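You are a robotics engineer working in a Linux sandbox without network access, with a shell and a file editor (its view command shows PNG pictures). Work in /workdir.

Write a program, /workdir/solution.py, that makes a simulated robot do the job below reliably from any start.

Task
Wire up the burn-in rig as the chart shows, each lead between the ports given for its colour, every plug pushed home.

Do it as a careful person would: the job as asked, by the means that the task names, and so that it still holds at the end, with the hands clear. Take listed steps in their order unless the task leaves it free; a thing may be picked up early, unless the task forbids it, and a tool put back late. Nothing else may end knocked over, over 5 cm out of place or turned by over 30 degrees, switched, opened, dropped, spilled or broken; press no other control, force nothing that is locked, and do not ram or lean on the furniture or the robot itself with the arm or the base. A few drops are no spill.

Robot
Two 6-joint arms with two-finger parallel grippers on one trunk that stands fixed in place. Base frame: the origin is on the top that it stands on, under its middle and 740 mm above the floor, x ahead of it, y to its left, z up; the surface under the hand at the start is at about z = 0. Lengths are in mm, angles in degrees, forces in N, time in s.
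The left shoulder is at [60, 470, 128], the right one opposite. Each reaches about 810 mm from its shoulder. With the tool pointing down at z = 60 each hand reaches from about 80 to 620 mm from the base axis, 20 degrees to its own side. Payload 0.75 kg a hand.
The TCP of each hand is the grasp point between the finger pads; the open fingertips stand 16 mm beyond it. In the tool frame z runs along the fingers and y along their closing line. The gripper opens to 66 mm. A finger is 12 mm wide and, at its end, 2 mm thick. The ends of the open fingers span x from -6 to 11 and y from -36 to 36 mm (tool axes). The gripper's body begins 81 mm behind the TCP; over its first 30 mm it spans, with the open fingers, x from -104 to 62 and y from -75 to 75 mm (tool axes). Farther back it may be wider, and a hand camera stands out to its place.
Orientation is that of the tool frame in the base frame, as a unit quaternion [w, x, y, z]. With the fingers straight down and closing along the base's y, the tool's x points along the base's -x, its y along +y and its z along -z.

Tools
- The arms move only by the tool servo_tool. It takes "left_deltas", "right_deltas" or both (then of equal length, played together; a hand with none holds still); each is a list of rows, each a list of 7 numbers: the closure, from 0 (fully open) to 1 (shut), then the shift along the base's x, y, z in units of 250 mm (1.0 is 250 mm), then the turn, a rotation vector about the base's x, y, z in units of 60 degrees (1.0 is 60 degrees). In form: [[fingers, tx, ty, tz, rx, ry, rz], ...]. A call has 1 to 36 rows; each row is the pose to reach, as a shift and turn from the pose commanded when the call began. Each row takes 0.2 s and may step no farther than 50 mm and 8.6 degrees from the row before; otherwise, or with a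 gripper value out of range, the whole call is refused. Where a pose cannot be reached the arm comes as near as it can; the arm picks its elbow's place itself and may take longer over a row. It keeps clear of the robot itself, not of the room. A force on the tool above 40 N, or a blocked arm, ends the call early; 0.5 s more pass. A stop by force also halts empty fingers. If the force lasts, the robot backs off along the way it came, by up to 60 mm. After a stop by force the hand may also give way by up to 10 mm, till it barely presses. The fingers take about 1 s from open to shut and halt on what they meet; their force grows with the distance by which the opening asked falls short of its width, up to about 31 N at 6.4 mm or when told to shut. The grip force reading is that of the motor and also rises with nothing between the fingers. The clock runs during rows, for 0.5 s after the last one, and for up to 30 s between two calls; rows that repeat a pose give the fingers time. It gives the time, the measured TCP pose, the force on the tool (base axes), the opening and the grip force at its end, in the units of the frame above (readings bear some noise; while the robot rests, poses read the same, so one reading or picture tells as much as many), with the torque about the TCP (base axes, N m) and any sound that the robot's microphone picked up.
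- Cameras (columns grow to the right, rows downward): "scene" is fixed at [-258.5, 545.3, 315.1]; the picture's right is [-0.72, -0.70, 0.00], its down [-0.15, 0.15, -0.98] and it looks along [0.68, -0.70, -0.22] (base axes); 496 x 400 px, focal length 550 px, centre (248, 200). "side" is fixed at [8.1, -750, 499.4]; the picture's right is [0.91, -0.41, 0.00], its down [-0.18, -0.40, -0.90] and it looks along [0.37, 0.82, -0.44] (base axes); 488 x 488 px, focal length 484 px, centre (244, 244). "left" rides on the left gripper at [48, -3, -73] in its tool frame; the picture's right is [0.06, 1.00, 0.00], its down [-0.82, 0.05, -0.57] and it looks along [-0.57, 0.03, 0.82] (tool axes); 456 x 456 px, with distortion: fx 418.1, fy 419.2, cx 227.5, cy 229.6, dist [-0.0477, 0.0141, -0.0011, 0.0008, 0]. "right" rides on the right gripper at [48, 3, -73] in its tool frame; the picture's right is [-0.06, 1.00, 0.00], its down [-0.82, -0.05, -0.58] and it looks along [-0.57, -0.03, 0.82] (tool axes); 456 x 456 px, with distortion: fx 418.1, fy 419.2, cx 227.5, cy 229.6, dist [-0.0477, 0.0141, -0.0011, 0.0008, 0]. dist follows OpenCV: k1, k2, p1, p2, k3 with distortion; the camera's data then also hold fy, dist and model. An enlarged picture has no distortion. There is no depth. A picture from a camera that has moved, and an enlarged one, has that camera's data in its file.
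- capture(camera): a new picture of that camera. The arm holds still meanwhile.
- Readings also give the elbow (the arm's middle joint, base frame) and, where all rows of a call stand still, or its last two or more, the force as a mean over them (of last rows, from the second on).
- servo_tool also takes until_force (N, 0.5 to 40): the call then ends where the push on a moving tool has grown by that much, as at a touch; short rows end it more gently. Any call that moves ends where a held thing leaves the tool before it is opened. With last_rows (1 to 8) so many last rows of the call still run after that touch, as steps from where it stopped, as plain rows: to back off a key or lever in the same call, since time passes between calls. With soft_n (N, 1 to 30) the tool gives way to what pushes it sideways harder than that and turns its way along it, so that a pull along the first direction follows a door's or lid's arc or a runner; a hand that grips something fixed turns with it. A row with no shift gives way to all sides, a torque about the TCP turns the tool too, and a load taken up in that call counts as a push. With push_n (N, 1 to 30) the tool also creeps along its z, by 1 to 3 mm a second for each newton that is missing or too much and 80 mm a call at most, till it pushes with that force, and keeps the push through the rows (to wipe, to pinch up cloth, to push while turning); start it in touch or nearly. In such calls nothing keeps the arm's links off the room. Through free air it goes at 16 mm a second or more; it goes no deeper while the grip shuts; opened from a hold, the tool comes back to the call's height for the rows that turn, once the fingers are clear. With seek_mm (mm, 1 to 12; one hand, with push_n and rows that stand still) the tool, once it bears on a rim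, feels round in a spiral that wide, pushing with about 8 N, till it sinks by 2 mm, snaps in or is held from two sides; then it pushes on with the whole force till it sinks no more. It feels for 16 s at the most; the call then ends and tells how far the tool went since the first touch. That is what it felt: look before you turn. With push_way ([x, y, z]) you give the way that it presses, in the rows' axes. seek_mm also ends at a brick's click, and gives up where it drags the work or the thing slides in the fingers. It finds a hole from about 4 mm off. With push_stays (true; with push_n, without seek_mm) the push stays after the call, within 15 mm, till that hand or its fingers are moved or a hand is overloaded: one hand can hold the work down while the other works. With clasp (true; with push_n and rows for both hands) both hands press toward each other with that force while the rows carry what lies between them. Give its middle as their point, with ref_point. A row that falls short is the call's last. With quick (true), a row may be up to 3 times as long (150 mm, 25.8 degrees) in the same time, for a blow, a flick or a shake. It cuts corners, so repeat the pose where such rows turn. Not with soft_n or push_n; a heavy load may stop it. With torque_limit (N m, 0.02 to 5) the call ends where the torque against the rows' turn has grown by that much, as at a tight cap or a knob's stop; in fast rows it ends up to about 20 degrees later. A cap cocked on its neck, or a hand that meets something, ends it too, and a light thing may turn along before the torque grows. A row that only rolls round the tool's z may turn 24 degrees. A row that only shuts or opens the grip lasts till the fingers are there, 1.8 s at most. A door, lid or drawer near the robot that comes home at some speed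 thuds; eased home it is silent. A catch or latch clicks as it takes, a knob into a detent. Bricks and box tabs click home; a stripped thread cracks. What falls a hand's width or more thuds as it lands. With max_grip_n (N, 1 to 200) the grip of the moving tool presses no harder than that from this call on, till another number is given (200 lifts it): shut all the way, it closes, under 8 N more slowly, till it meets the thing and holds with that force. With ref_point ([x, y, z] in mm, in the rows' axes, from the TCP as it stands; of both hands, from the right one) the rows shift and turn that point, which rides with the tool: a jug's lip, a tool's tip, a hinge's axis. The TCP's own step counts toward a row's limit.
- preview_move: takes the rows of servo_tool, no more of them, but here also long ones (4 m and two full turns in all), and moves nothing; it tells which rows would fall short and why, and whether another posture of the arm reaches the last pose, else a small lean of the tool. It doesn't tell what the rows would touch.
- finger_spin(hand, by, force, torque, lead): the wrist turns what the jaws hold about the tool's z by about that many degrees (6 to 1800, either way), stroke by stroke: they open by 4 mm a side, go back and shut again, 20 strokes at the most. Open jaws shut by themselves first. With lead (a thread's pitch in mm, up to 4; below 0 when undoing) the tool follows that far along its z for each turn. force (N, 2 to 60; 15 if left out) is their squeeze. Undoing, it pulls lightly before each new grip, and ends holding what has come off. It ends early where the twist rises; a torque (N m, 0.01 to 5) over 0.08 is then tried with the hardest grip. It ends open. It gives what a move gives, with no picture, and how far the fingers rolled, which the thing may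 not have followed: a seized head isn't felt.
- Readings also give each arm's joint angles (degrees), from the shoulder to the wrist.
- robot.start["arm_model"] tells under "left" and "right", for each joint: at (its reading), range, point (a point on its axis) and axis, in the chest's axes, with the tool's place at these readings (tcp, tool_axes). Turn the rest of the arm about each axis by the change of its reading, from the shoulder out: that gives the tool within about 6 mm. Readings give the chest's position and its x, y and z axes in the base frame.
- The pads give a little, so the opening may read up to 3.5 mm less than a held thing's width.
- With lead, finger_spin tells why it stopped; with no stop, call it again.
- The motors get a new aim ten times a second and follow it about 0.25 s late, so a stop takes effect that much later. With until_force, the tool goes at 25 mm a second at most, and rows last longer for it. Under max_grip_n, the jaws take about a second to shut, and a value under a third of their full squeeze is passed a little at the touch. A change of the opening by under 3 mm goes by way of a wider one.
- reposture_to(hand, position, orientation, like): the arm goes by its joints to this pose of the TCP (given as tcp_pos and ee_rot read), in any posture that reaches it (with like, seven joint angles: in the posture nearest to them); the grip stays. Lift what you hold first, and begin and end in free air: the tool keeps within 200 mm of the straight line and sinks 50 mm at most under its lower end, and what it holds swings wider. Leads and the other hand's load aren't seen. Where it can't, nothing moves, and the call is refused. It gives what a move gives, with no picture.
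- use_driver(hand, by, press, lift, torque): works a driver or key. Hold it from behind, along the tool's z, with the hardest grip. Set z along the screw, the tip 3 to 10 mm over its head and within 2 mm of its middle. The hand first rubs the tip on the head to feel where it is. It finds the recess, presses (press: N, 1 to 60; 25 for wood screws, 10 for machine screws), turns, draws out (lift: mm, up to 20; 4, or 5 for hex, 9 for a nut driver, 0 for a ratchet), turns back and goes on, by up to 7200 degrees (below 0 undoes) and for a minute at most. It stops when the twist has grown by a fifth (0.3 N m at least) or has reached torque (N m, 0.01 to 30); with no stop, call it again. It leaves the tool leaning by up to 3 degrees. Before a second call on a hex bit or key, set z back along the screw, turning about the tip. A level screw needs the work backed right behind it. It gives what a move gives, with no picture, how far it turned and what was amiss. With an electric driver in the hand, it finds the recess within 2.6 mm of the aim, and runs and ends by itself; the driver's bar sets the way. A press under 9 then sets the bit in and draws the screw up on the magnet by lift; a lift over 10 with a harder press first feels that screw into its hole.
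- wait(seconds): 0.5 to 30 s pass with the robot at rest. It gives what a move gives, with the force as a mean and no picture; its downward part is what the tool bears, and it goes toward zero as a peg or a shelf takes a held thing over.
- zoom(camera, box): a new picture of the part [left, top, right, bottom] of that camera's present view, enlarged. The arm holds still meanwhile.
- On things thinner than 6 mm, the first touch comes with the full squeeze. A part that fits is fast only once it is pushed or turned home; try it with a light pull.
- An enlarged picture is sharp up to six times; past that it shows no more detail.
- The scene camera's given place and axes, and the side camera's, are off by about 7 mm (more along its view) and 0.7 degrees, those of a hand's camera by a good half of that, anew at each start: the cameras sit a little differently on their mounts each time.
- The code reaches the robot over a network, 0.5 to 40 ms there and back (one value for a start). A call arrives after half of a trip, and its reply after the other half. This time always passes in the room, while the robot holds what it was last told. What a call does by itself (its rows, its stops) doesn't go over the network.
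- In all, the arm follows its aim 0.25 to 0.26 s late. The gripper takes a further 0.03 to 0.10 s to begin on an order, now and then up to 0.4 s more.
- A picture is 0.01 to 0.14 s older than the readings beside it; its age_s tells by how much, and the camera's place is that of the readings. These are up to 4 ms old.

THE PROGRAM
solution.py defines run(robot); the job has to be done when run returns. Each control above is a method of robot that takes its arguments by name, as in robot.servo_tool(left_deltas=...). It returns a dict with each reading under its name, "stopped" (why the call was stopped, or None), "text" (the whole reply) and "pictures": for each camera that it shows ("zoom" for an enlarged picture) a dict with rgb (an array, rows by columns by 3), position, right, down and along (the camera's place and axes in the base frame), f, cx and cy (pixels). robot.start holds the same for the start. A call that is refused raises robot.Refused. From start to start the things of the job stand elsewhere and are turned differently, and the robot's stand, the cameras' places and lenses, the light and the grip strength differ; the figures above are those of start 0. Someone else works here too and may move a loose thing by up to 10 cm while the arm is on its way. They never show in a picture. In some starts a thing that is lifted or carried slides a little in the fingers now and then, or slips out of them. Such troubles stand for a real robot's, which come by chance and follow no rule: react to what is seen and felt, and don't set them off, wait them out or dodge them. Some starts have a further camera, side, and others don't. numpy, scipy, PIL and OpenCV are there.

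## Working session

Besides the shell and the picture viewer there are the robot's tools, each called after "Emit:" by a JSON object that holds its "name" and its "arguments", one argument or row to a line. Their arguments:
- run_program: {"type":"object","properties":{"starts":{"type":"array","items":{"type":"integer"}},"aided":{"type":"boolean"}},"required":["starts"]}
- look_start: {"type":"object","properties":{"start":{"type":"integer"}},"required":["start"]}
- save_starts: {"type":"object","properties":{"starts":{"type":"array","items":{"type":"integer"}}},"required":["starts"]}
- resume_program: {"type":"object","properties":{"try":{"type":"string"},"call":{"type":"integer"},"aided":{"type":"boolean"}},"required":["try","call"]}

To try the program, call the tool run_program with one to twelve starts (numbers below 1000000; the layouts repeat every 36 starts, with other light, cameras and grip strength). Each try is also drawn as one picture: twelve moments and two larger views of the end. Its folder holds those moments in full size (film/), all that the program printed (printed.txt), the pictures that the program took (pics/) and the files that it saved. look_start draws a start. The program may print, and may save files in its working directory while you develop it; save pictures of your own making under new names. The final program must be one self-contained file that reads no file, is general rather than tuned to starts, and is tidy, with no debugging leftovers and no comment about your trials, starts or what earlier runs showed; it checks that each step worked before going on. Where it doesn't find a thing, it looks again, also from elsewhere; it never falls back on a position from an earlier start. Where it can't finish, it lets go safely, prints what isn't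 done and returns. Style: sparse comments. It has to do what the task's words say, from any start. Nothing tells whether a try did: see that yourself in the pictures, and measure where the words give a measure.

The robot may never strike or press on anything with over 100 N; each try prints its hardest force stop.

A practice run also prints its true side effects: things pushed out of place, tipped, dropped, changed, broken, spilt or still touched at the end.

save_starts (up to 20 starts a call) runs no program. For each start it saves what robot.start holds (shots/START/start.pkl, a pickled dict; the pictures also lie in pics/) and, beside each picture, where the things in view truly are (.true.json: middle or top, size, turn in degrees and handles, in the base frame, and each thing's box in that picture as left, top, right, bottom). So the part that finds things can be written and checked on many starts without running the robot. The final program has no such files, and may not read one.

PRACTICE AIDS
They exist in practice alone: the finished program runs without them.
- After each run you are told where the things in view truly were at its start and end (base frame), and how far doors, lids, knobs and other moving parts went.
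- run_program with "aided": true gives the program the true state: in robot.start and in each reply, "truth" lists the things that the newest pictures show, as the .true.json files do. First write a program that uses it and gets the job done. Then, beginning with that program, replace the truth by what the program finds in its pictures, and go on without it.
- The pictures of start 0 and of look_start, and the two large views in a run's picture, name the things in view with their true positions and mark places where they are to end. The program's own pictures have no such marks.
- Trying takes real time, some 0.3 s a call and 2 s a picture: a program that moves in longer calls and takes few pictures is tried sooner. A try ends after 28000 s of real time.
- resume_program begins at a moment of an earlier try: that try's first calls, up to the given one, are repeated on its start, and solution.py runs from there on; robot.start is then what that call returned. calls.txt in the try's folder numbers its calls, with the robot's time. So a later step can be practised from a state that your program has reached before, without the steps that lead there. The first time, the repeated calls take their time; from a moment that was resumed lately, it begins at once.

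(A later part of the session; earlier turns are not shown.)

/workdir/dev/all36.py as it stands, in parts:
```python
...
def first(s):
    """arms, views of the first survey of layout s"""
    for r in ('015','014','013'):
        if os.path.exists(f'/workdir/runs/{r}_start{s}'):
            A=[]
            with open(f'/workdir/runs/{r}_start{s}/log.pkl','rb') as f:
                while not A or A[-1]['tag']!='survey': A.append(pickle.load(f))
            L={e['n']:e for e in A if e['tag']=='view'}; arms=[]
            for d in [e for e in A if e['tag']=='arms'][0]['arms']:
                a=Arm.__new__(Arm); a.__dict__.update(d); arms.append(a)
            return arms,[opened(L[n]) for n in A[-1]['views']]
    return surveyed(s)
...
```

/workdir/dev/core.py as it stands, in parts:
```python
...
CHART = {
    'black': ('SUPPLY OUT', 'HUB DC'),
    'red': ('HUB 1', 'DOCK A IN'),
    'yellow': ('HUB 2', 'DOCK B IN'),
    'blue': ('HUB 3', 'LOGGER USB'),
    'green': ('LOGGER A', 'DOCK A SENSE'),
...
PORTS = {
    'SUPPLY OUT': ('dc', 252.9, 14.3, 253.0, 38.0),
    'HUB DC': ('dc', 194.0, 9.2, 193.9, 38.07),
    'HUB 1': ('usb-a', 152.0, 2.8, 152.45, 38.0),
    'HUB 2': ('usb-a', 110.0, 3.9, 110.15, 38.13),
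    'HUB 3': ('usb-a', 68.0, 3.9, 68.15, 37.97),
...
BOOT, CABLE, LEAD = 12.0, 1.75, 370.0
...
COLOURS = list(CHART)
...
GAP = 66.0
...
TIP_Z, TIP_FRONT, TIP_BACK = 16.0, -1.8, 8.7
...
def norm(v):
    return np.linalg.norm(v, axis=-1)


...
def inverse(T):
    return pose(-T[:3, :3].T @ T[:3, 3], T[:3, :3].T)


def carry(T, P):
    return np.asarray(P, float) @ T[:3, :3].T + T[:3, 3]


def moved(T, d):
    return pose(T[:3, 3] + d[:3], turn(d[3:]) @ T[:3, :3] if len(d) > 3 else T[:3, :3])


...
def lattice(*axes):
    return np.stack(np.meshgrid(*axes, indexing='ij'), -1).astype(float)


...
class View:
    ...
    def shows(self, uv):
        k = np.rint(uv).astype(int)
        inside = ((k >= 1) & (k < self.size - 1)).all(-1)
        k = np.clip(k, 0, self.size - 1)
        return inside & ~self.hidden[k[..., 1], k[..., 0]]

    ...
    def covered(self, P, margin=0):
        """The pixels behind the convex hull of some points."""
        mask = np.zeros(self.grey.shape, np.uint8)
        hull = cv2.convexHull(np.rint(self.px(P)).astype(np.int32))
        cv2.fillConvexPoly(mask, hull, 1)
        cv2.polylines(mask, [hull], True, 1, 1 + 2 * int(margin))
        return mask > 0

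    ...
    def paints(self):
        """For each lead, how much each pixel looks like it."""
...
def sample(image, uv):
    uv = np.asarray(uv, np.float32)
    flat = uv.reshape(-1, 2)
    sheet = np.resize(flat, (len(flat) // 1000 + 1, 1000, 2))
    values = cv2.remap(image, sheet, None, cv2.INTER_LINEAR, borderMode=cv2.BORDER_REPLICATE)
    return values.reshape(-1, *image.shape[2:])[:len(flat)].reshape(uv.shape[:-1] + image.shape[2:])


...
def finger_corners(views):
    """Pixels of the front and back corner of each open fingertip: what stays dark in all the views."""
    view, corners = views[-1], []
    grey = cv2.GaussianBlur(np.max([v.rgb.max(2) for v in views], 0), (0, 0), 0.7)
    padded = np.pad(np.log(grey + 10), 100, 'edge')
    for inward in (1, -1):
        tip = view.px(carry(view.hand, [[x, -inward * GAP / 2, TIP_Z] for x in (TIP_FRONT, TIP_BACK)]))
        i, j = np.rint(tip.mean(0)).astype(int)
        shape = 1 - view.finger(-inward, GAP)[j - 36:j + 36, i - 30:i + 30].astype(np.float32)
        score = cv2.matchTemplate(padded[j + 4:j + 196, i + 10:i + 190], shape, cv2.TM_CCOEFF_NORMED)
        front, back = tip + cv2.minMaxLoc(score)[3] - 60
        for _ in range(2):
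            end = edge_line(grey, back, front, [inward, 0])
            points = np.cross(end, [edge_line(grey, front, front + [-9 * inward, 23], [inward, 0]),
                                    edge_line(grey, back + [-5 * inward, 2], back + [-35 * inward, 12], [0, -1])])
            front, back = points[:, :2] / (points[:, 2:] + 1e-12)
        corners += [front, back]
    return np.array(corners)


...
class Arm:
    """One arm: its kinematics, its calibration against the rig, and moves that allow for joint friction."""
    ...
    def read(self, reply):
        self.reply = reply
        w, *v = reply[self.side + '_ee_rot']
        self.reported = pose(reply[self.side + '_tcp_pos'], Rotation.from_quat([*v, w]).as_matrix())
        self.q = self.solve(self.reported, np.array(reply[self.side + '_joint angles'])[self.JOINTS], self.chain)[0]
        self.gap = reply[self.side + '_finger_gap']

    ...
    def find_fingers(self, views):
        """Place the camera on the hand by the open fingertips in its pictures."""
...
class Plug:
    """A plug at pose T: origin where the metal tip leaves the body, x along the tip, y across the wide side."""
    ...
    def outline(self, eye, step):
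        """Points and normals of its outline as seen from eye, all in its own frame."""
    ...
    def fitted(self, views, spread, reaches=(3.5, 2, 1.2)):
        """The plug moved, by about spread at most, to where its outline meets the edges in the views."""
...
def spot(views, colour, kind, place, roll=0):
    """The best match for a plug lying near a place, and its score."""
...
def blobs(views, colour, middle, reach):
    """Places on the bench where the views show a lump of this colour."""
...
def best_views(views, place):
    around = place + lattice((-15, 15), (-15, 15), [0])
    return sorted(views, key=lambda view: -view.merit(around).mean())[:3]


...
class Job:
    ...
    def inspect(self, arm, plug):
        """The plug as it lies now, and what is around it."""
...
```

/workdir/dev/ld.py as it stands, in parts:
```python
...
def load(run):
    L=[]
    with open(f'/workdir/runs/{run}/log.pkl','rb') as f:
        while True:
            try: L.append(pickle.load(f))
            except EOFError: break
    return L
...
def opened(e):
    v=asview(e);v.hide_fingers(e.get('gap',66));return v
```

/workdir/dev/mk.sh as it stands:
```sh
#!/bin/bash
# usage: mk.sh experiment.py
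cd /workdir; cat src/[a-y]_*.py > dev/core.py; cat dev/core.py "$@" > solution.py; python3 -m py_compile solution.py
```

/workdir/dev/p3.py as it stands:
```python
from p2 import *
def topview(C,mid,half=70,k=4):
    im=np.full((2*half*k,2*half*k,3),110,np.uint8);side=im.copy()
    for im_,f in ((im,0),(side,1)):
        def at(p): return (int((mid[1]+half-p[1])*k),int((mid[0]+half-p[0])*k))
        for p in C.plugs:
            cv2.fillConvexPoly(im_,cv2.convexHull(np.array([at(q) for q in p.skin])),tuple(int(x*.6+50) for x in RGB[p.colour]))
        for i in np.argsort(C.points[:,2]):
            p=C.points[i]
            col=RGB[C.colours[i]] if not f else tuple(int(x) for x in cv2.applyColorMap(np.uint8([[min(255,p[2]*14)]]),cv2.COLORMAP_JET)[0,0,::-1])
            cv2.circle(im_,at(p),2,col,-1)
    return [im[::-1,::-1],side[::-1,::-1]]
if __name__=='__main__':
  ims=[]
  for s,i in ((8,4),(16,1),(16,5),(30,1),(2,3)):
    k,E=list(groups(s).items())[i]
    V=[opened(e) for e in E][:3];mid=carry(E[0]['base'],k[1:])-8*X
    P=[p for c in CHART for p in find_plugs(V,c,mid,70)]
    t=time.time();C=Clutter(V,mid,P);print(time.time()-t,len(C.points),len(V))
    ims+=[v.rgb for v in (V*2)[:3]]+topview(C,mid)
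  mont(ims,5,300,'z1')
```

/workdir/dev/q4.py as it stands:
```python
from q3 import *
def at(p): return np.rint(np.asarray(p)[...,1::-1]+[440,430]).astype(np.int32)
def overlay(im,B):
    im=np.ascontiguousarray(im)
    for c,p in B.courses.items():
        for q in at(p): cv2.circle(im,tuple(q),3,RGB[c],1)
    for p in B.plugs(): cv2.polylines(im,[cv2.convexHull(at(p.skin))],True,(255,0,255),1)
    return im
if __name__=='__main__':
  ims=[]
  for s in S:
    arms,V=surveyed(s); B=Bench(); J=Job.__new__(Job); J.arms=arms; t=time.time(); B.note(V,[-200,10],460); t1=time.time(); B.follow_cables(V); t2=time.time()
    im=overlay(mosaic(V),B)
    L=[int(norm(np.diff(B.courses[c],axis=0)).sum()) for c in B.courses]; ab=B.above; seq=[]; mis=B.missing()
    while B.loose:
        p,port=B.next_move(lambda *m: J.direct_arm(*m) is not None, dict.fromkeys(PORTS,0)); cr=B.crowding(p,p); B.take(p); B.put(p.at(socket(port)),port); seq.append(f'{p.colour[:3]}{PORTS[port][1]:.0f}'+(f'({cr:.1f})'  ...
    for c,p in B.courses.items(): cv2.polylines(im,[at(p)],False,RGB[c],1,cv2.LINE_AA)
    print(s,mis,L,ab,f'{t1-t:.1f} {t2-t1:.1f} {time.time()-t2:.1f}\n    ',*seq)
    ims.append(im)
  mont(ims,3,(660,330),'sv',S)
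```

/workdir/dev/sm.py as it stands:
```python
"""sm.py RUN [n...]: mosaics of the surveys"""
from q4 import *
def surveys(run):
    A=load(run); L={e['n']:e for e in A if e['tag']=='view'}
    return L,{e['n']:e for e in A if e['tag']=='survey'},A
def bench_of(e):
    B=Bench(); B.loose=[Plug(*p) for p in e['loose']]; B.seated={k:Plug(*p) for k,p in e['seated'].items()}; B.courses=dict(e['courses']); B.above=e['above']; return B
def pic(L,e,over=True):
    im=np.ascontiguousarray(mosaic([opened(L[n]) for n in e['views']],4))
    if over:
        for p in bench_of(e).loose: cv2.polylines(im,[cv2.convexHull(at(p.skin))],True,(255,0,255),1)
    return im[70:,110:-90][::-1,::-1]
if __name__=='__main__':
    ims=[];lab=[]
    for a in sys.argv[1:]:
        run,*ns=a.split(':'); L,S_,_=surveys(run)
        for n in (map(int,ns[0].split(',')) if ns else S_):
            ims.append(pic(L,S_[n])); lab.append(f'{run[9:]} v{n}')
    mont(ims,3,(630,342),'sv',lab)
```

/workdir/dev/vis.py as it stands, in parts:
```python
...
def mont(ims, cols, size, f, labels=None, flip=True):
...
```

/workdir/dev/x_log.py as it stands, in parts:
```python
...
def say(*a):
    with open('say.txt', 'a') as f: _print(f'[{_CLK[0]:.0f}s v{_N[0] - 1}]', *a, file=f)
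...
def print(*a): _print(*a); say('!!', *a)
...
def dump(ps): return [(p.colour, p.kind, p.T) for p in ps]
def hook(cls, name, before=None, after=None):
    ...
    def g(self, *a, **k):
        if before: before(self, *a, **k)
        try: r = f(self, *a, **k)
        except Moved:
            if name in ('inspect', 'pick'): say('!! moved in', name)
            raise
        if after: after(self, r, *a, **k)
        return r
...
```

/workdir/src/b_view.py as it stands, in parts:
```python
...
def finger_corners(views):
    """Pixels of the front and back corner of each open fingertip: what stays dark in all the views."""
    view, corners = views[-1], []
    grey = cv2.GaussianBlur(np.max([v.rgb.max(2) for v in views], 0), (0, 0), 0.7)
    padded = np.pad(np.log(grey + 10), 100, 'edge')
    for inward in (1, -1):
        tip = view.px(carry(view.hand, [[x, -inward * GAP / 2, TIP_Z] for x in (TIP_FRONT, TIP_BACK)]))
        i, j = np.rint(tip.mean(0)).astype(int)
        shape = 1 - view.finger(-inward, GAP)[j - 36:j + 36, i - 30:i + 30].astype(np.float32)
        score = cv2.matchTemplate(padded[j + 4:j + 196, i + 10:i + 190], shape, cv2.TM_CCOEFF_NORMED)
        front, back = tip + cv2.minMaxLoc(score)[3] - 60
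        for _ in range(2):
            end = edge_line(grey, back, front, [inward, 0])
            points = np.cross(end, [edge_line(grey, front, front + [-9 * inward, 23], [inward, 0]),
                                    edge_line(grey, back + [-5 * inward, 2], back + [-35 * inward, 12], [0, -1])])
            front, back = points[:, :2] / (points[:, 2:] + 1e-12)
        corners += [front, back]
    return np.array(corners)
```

View /workdir/v/sv.png

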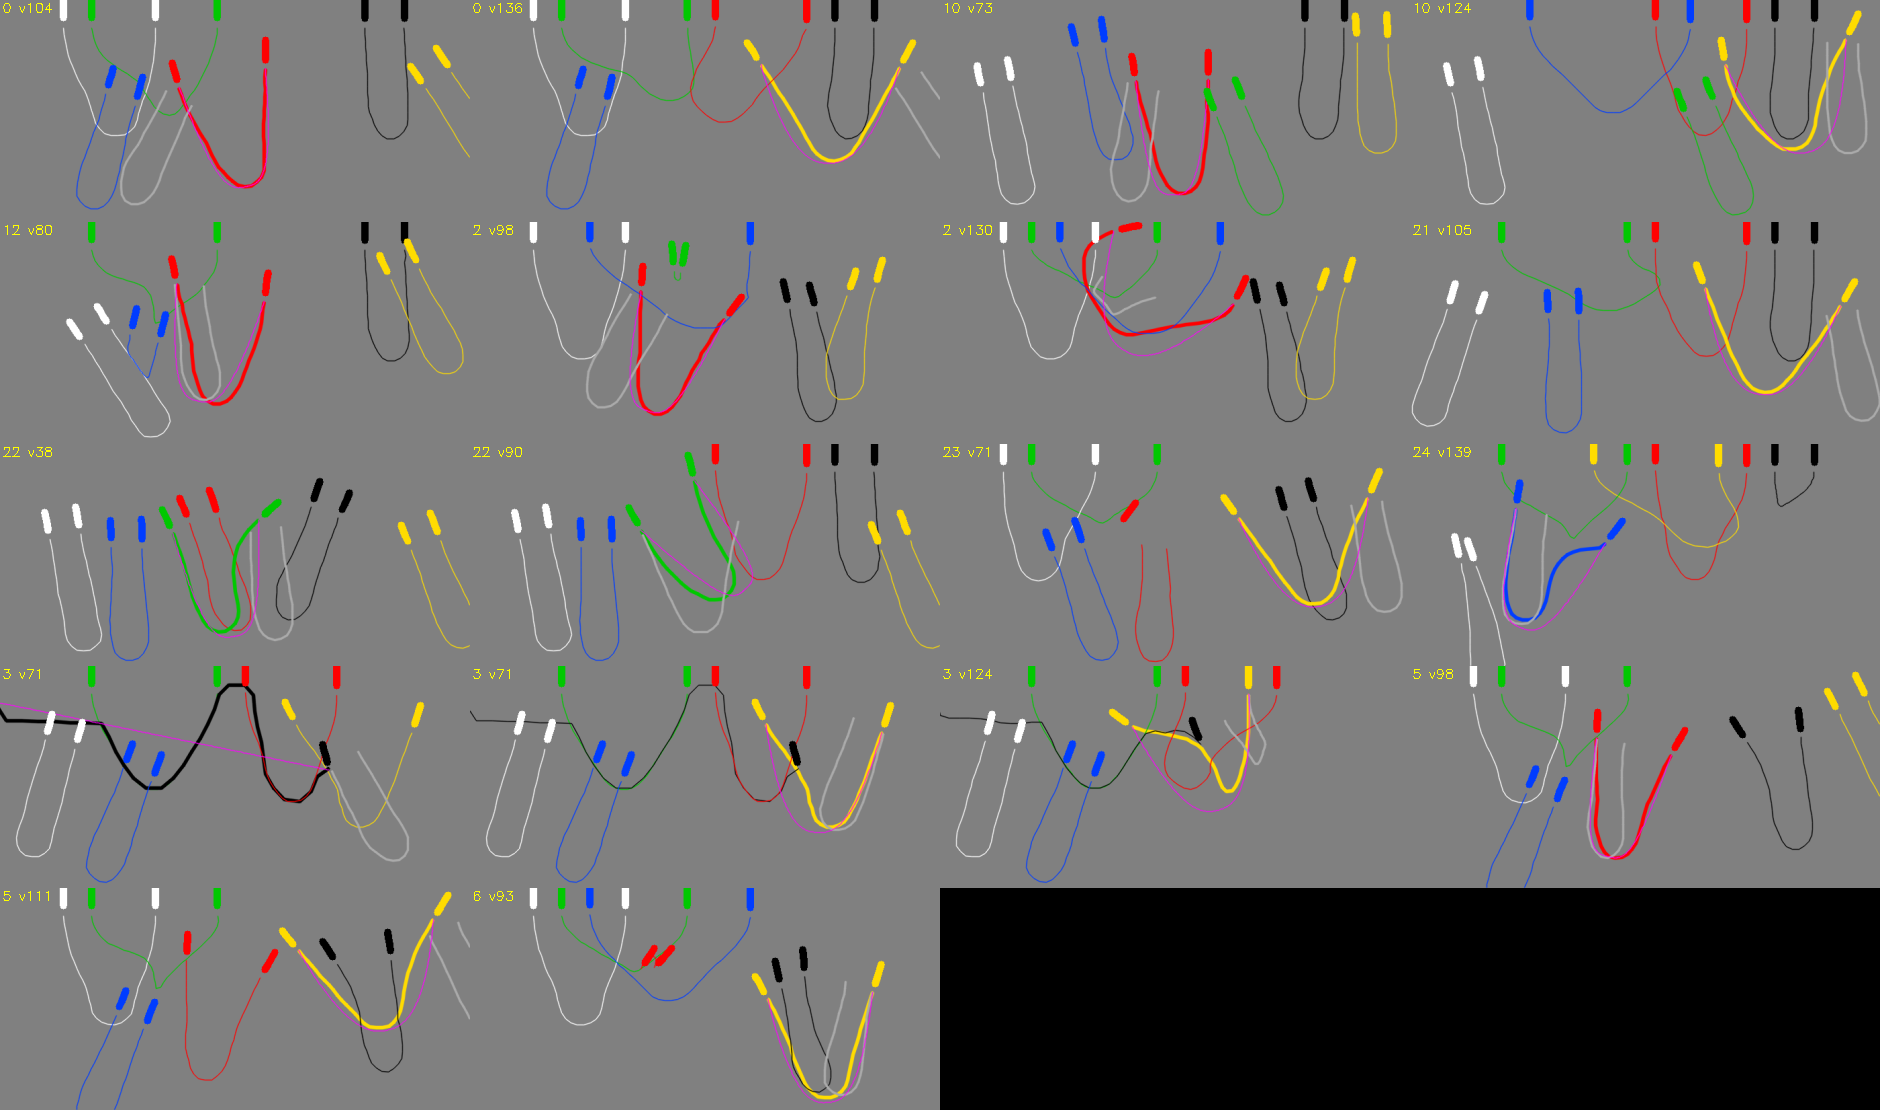

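```bash
cd /workdir/dev; cat > r4.py <<'E'
from sm import *
ims=[];lab=[]
for run in ('014_start11','015_start35'):
    A=load(run); print(run, open(f'/workdir/runs/{run}/say.txt').read()[:300])
    for d in [e for e in A if e['tag']=='arms'][0]['arms']:
        V=[opened(e) for e in A if e['tag']=='view' and e['side']==d['side']][:6]
        a=Arm.__new__(Arm); a.__dict__.update(d)
        px=finger_corners(V); print(d['side'],px.round(1).tolist(),a.find_fingers(V), a.x[9:12])
        im=cv2.resize(np.max([v.rgb for v in V],0)[130:330]*1.3,None,fx=2,fy=2)
        for p in px: cv2.circle(im,(int(p[0]*2+.5),int((p[1]-130)*2+.5)),4,(255,0,0),1)
        ims.append(im);lab.append(run+d['side'])
mont(ims,2,(912,400),'sv',lab)
E
python3 r4.py
```

```text
014_start11 [36s v11] !! fingers False
[50s v16] !! fingers False
[65s v21] !! fingers False
[65s v21] begin [-477.3   82.2   -2.1]
[90s v30] survey blac(-45,161,4) blac(-41,115,3) reda(-128,-59,-28) redc(-138,-91,-30) yela(-100,301,-22) yelc(-116,258,-22) blua(-79,-98,9) bluc(-70,-143,8) grek(-59,72,18) grek(-
left [[83.6, 164.8], [76.2, 121.2], [367.7, 178.6], [379.1, 137.3]] True [-0.05 -0.19 -0.19]
right [[102.8, 168.0], [90.3, 135.3], [365.2, 160.3], [371.2, 119.5]] False [0.25 0.14 0.  ]
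015_start35 [35s v11] !! fingers False
[49s v16] begin [-469.8   32.6    0.1]
[74s v25] survey blac(-47,178,-15) blac(-58,134,-18) reda(-142,-1,6) redc(-136,-47,6) yela(-117,279,26) yelc(-105,221,16) blua(-196,-124,28) bluc(-175,-163,21) grek(-49,48,34) grek(-75,86,34) whik(-98,-303,-16) whik(-87,-258,-14)
[86s
left [[98.0, 167.4], [92.0, 125.3], [376.1, 184.0], [387.9, 144.2]] True [ 0.13  0.05 -0.07]
right [[77.4, 173.6], [64.7, 141.9], [345.9, 166.1], [351.0, 124.5]] False [ 0.15 -0.26 -0.07]
```

View /workdir/v/sv.png

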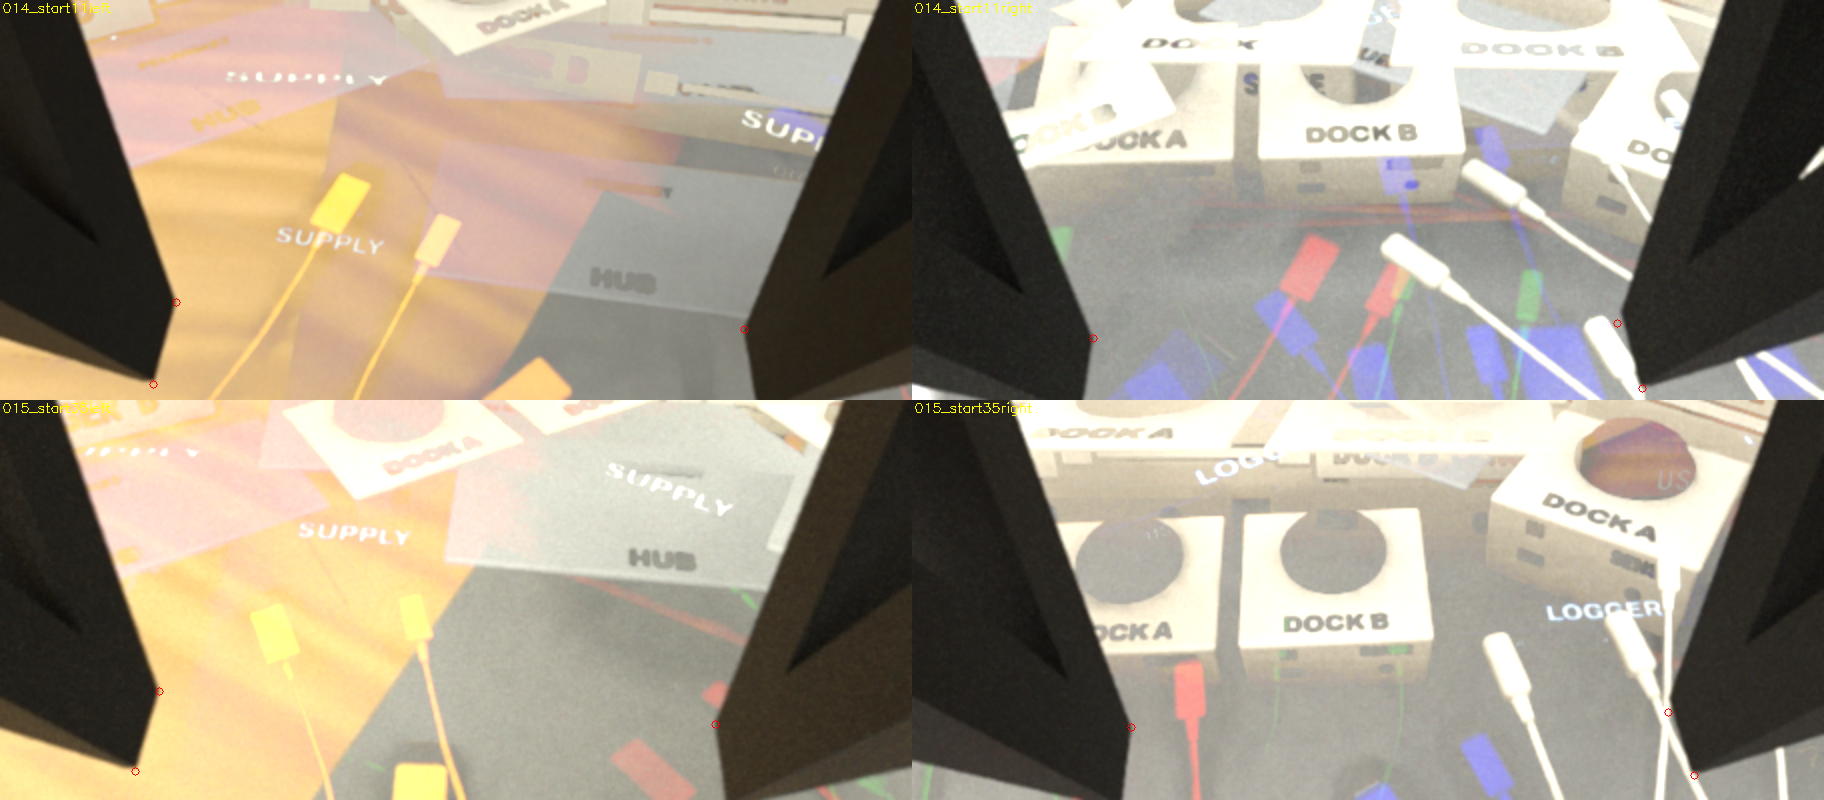

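```bash
cd /workdir/dev; cat > r5.py <<'E'
from sm import *
import glob,core,inspect
src=inspect.getsource(core.finger_corners)
F={}
for name,rep in dict(mx="np.max([v.rgb.max(2) for v in views], 0)",p70="np.percentile([v.rgb.max(2) for v in views], 70, axis=0)",p55="np.percentile([v.rgb.max(2) for v in views], 55, axis=0)").items():
    g=dict(core.__dict__); exec(src.replace("np.max([v.rgb.max(2) for v in views], 0)",rep),g); F[name]=g['finger_corners']
R={k:[] for k in F}; P={k:[] for k in F}
for r in sorted(glob.glob('/workdir/runs/01[345]_*')):
    A=[]
    with open(r+'/log.pkl','rb') as f:
        while not A or A[-1]['tag']!='arms': A.append(pickle.load(f))
    for d in A[-1]['arms']:
        V=[opened(e) for e in A if e['tag']=='view' and e['side']==d['side']][:6]
        a=Arm.__new__(Arm); a.__dict__.update(d)
        for k,f in F.items():
            pixels=f(V)
            tips = np.array([[x, y, TIP_Z] for y in (-GAP / 2, GAP / 2) for x in (TIP_FRONT, TIP_BACK)])
            guess = moved(a.mount, np.r_[0, 0, 0, a.x[9:12]])
            fit = least_squares(lambda d: np.r_[(V[0].px(tips, moved(guess, d)) - pixels).ravel() / 0.5, d / [6, 6, 6, 0.3, 0.3, 0.3]], np.zeros(6))
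            R[k].append(abs(fit.fun).max()); P[k].append(fit.x[:3])
for k in F: print(k,np.sort(R[k])[[29,-10,-5,-4,-3,-2,-1]], np.median(np.array(P[k])-P['mx'],0), np.percentile(abs(np.array(P[k])-P['p70']),[50,90,100],axis=0).ravel())
E
python3 r5.py
```

```text
mx [0.89 1.29 1.59 1.65 2.6  7.08 8.34] [0. 0. 0.] [0.02 0.03 0.01 0.07 0.07 0.05 0.54 0.66 0.25]
p70 [0.85 1.19 1.29 1.41 1.5  2.55 2.64] [0.01 0.   0.  ] [0. 0. 0. 0. 0. 0. 0. 0. 0.]
p55 [0.84 1.15 1.29 1.3  1.41 1.49 2.56] [0.01 0.   0.  ] [0.01 0.01 0.01 0.02 0.04 0.02 0.16 0.23 0.03]
```

```bash
cd /workdir/dev; for s in 0 2 3 5 6 10 12 18 21 22 23 24; do echo "== $s: $(grep -c 'moved in' ../runs/013_start$s/say.txt) moved; $(grep 'moved in\|missing' ../runs/013_start$s/say.txt | sed 's/survey.*!! /srv /; s/\[[0-9]*s //; s/!! moved in //; s/missing//' | head -9 | tr '\n' ' ')"; done; cat sv.py
```

```text
== 0: 1 moved; v66] inspect 
== 2: 3 moved; v230] inspect v246] inspect v258] srv  ['black'] v261] inspect v274] srv  ['black'] 
== 3: 11 moved; v97] srv  ['black'] v111] srv  ['black'] v168] srv  ['black'] v171] inspect v243] inspect v257] inspect v271] inspect v285] inspect v299] inspect 
== 5: 2 moved; v157] inspect v179] inspect 
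== 6: 3 moved; v77] srv  ['red'] v80] inspect v112] srv  ['red'] v183] pick v209] inspect 
== 10: 2 moved; v46] inspect v274] srv  ['red'] v287] srv  ['red'] v300] srv  ['red'] v313] srv  ['red'] v488] pick 
== 12: 2 moved; v179] srv  ['blue'] v250] inspect v284] inspect 
== 18: 5 moved; v85] pick v112] inspect v125] pick v143] pick v164] inspect 
== 21: 0 moved; 
== 22: 1 moved; v149] inspect 
== 23: 1 moved; v58] srv  ['red'] v71] srv  ['red'] v85] srv  ['red'] v99] srv  ['red'] v113] srv  ['red'] v127] srv  ['red'] v130] inspect v144] srv  ['red'] v159] srv  ['red'] 
== 24: 0 moved; 
import sys
from p3 import *
run=sys.argv[1]
A=load(run)
L={e['n']:e for e in A if e['tag']=='view'}
C={e['n']:e for e in A if e['tag']=='clutter'}
ims=[];lab=[]
for a in sys.argv[2:]:
    if a[0]=='c':
        e=C[int(a[1:])]; c=Clutter.__new__(Clutter); c.points,c.colours=e['points'],e['colours']; c.plugs=[Plug(*p) for p in e['plugs']]
        ims+=[L[n]['rgb'] for n in e['views']][:3]+topview(c,c.plugs[e['target']].middle); lab+=e['views'][:3]+['','']
    else: ims.append(L[int(a)]['rgb']); lab.append(a)
cols=5 if any(a[0]=='c' for a in sys.argv[2:]) else min(4,len(ims))
mont(ims,cols,380 if cols==5 else 456,'sv',lab)
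```

```bash
cd /workdir; sed -i 's/grey = cv2.GaussianBlur(np.max(\[v.rgb.max(2) for v in views\], 0), (0, 0), 0.7)/grey = cv2.GaussianBlur(np.percentile([v.rgb.max(2) for v in views], 55, axis=0), (0, 0), 0.7)/; s/what stays dark in all the views/what stays dark from view to view/' src/b_view.py; dev/mk.sh dev/x_log.py; cd dev; cat > r6.py <<'E'
from sm import *
ims=[];lab=[]
for a in sys.argv[1:]:
    run,ns=a.split(':'); L={e['n']:e for e in load(run if '_' in run else '013_start'+run) if e['tag']=='view'}
    for n in ns.split(','): ims.append(L[int(n)]['rgb']); lab.append(f'{run[-2:]} v{n}')
mont(ims,5,380,'sv',lab)
E
python3 r6.py 3:170,171,242,243 23:129,130 6:79,80 2:229,230 18:84,85,124,125,143
```

```text
(no output)
```

View /workdir/v/sv.png

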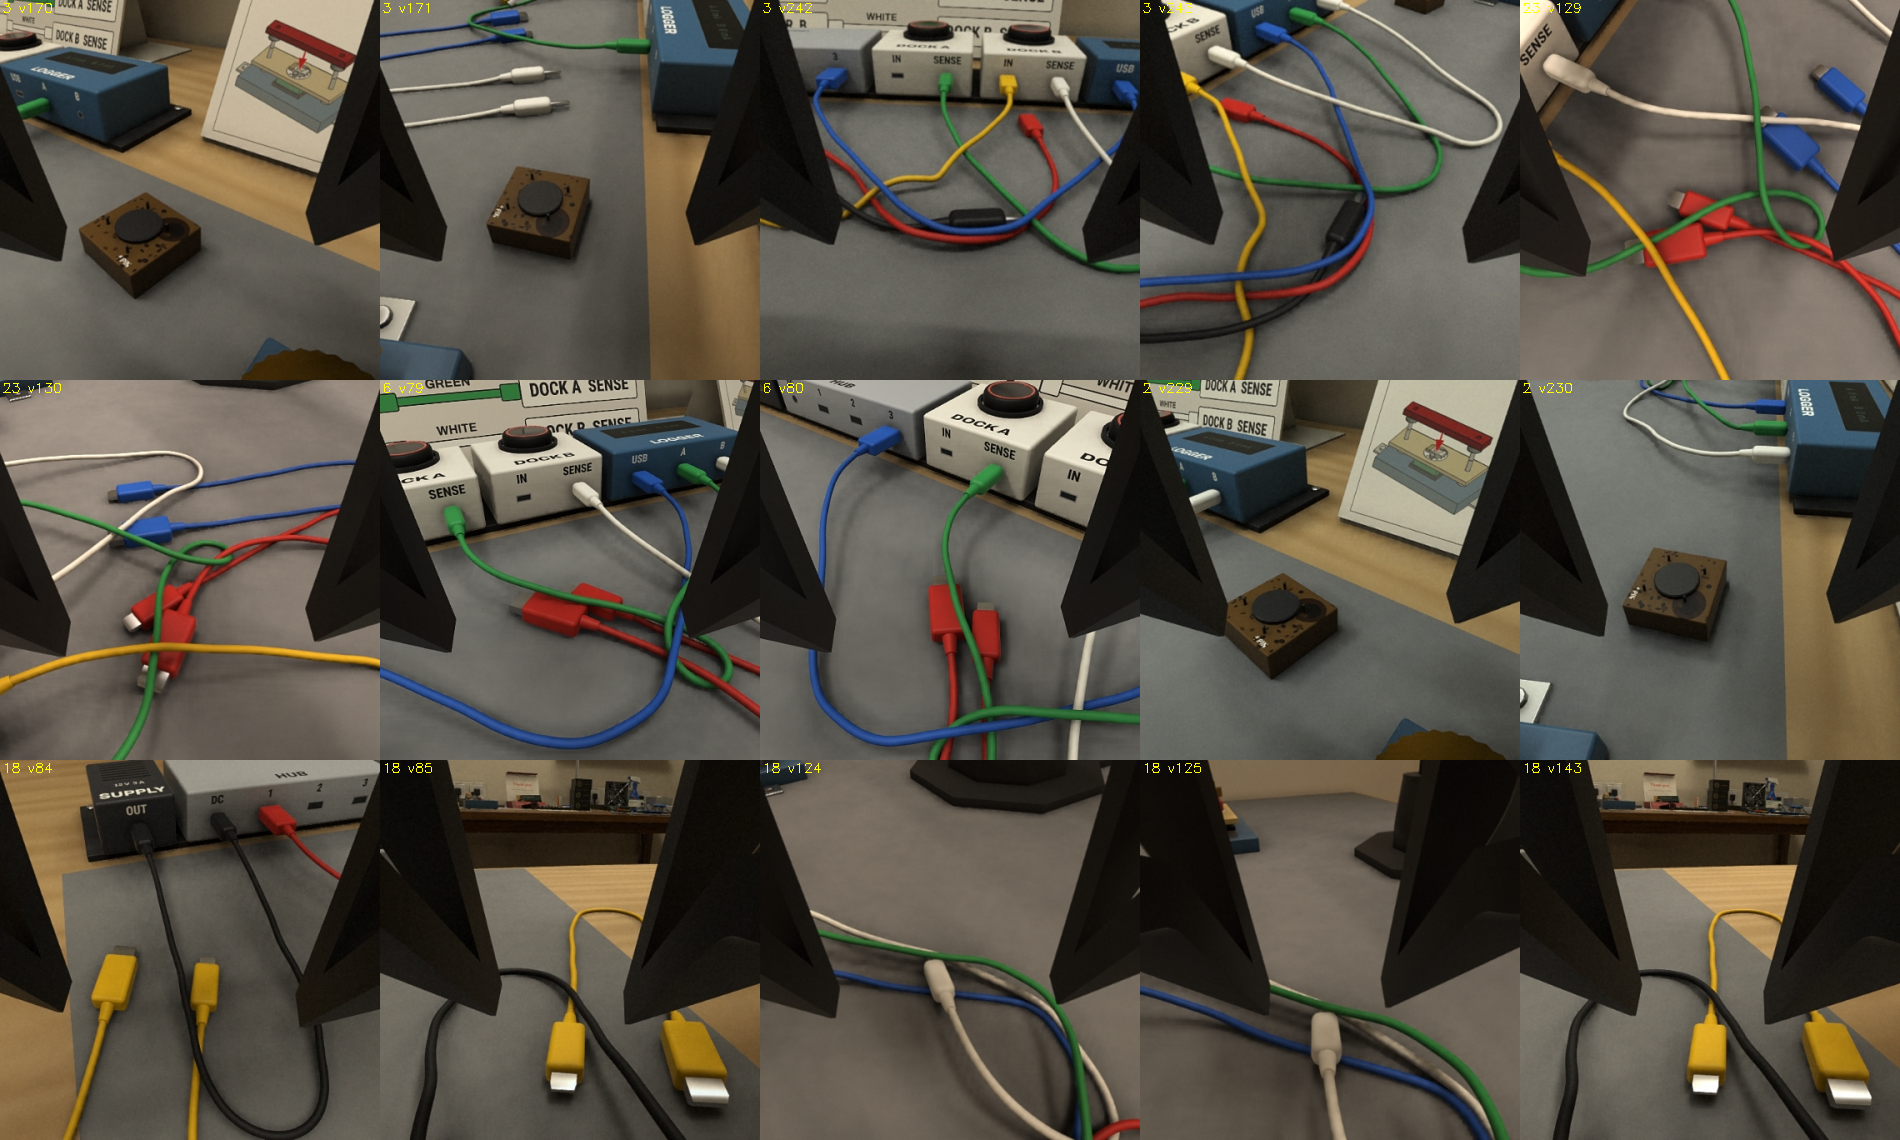

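```bash
cd /workdir/dev; cat > r7.py <<'E'
from sm import *
from multiprocessing import Pool
import glob
def groups(run):
    A=load(run); L={e['n']:e for e in A if e['tag']=='view'}; G=[]
    for e in A:
        if e['tag'] in('survey','clutter') and len(e['views'])>2: G.append(e['views'])
    import re
    for m in re.finditer(r'v(\d+)\] !! moved in inspect',open(f'/workdir/runs/{run}/say.txt').read()): n=int(m[1]); G.append([n-2,n-1,n])
    return L,sorted(G)
def seen(e):
    v=opened(e)
    for p in e['seated']: v.hidden=v.hidden|v.covered(Plug(*p).skin,2)
    return v
def where(V):
    if len(V)>3: return [-200,10],460
    return np.mean([carry(v.T,[0,0,175]) for v in V],0),100
def feats(p,views):
    P = carry(p.T, p.centre + p.core * lattice(np.linspace(-1, 1, 9), *[(-1, 0, 1)] * 2).reshape(-1, 3))
    own = sum(sample(v.paints[p.colour], v.px(P)) @ v.shows(v.px(P)) for v in views)
    bare = sum(sample(v.bare, v.px(P)) @ v.shows(v.px(P)) for v in views)
    spill=[]
    for view in views:
        points, normals = p.outline(carry(inverse(p.T), view.T[:3, 3]), 3)
        uv = view.px(carry(p.T, points + 4.5 * normals)); spill.extend(sample(view.paints[p.colour], uv)[view.shows(uv)])
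    Q=carry(p.T,-X*(p.length+np.arange(2,BOOT+7,2))[:,None])
    bt=sum(sample(v.bare,v.px(Q))@v.shows(v.px(Q)) for v in views)/max(sum(v.shows(v.px(Q)).sum() for v in views),1)
    return own/max(own+bare,.5*len(P)),np.mean(spill or [0]),1-bt
def crop(p,v):
    c=v.px(p.middle-6*p.T[:3,0]); s=v.f[0]/norm(v.T[:3,3]-p.middle); k=150/(70*s)
    M=np.array([[k,0,75-k*c[0]],[0,k,75-k*c[1]]]); im=cv2.warpAffine(v.rgb*1.3,M,(150,150)).clip(0,255).astype(np.uint8)
    P,_=p.outline(carry(inverse(p.T),v.T[:3,3]),2.5)
    for q in v.px(carry(p.T,P))*k+M[:,2]: cv2.circle(im,(int(q[0]),int(q[1])),1,(255,0,255),-1)
    return im
def one(s):
    run=f'013_start{s}'; L,G=groups(run); out=[]; last={}
    for g in G[:45]:
        V=[seen(L[n]) for n in g]; mid,reach=where(V)
        for colour in COLOURS:
            kinds=[PORTS[p][0] for p in CHART[colour] if not any(abs(T[1,3]-PORTS[p][1])<1 for _,_,T in L[g[0]]['seated'])]
            for place in blobs(V,colour,mid,reach) if kinds else []:
                key=(colour,len(g)>3,*np.round(place[:2]/8))
                if key in last: continue
                last[key]=1
                near=best_views(V,place)
                spots=[spot(near,colour,kind,place,roll) for kind in set(kinds) for roll in (0,90)[:1+('usb' in kind)]]
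                for plug,score in spots:
                    if score>.2:
                        p=plug.fitted(near,[5,5,1,5,3,10])
                        if p.match>.3: out.append(dict(s=s,n=g[-1],sv=len(g)>3,colour=colour,kind=p.kind,edge=p.on_edge,mid=p.middle,score=score,match=p.match,f=feats(p,near),im=crop(p,near[0])))
    return out
if __name__=='__main__':
    R=sum(Pool(2).map(one,[2,3,6,10,12,23,18,5],1),[]); pickle.dump(R,open('fits.pkl','wb')); print(len(R))
E
time OMP_NUM_THREADS=1 python3 r7.py
```

```text
1311
real	4m11.153s
user	7m55.071s
sys	0m6.029s
```

```bash
cd /workdir/dev; cat > r8.py <<'E'
from sm import *
R=pickle.load(open('fits.pkl','rb'))
# best per place
B=[]
for r in sorted(R,key=lambda r:-r['match']*r['f'][0]+.08*r['edge']):
    if not any((b['s'],b['n'],b['colour'])==(r['s'],r['n'],r['colour']) and norm(b['mid']-r['mid'])<11 for b in B): B.append(r)
B=[b for b in B if b['match']<.72 or min(b['f'][0],1.2-2*b['f'][1])<.7]
B.sort(key=lambda b:-b['match']); print(len(B))
B=B[::len(B)//84+1]
ims=[]
for b in B:
    im=np.ascontiguousarray(b['im']); 
    cv2.putText(im,'%d %d %d %d'%tuple(100*np.r_[b['match'],b['f']]),(2,14),0,.45,(255,255,0),1); cv2.putText(im,f"{b['colour'][:3]}{b['kind'][-1]}{'E'*bool(b['edge'])} {b['s']}:{b['n']}",(2,146),0,.45,(255,255,0),1); ims.append(im[::-1,::-1])
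mont(ims,12,160,'sv',['']*len(ims))
E
python3 r8.py
```

```text
105
```

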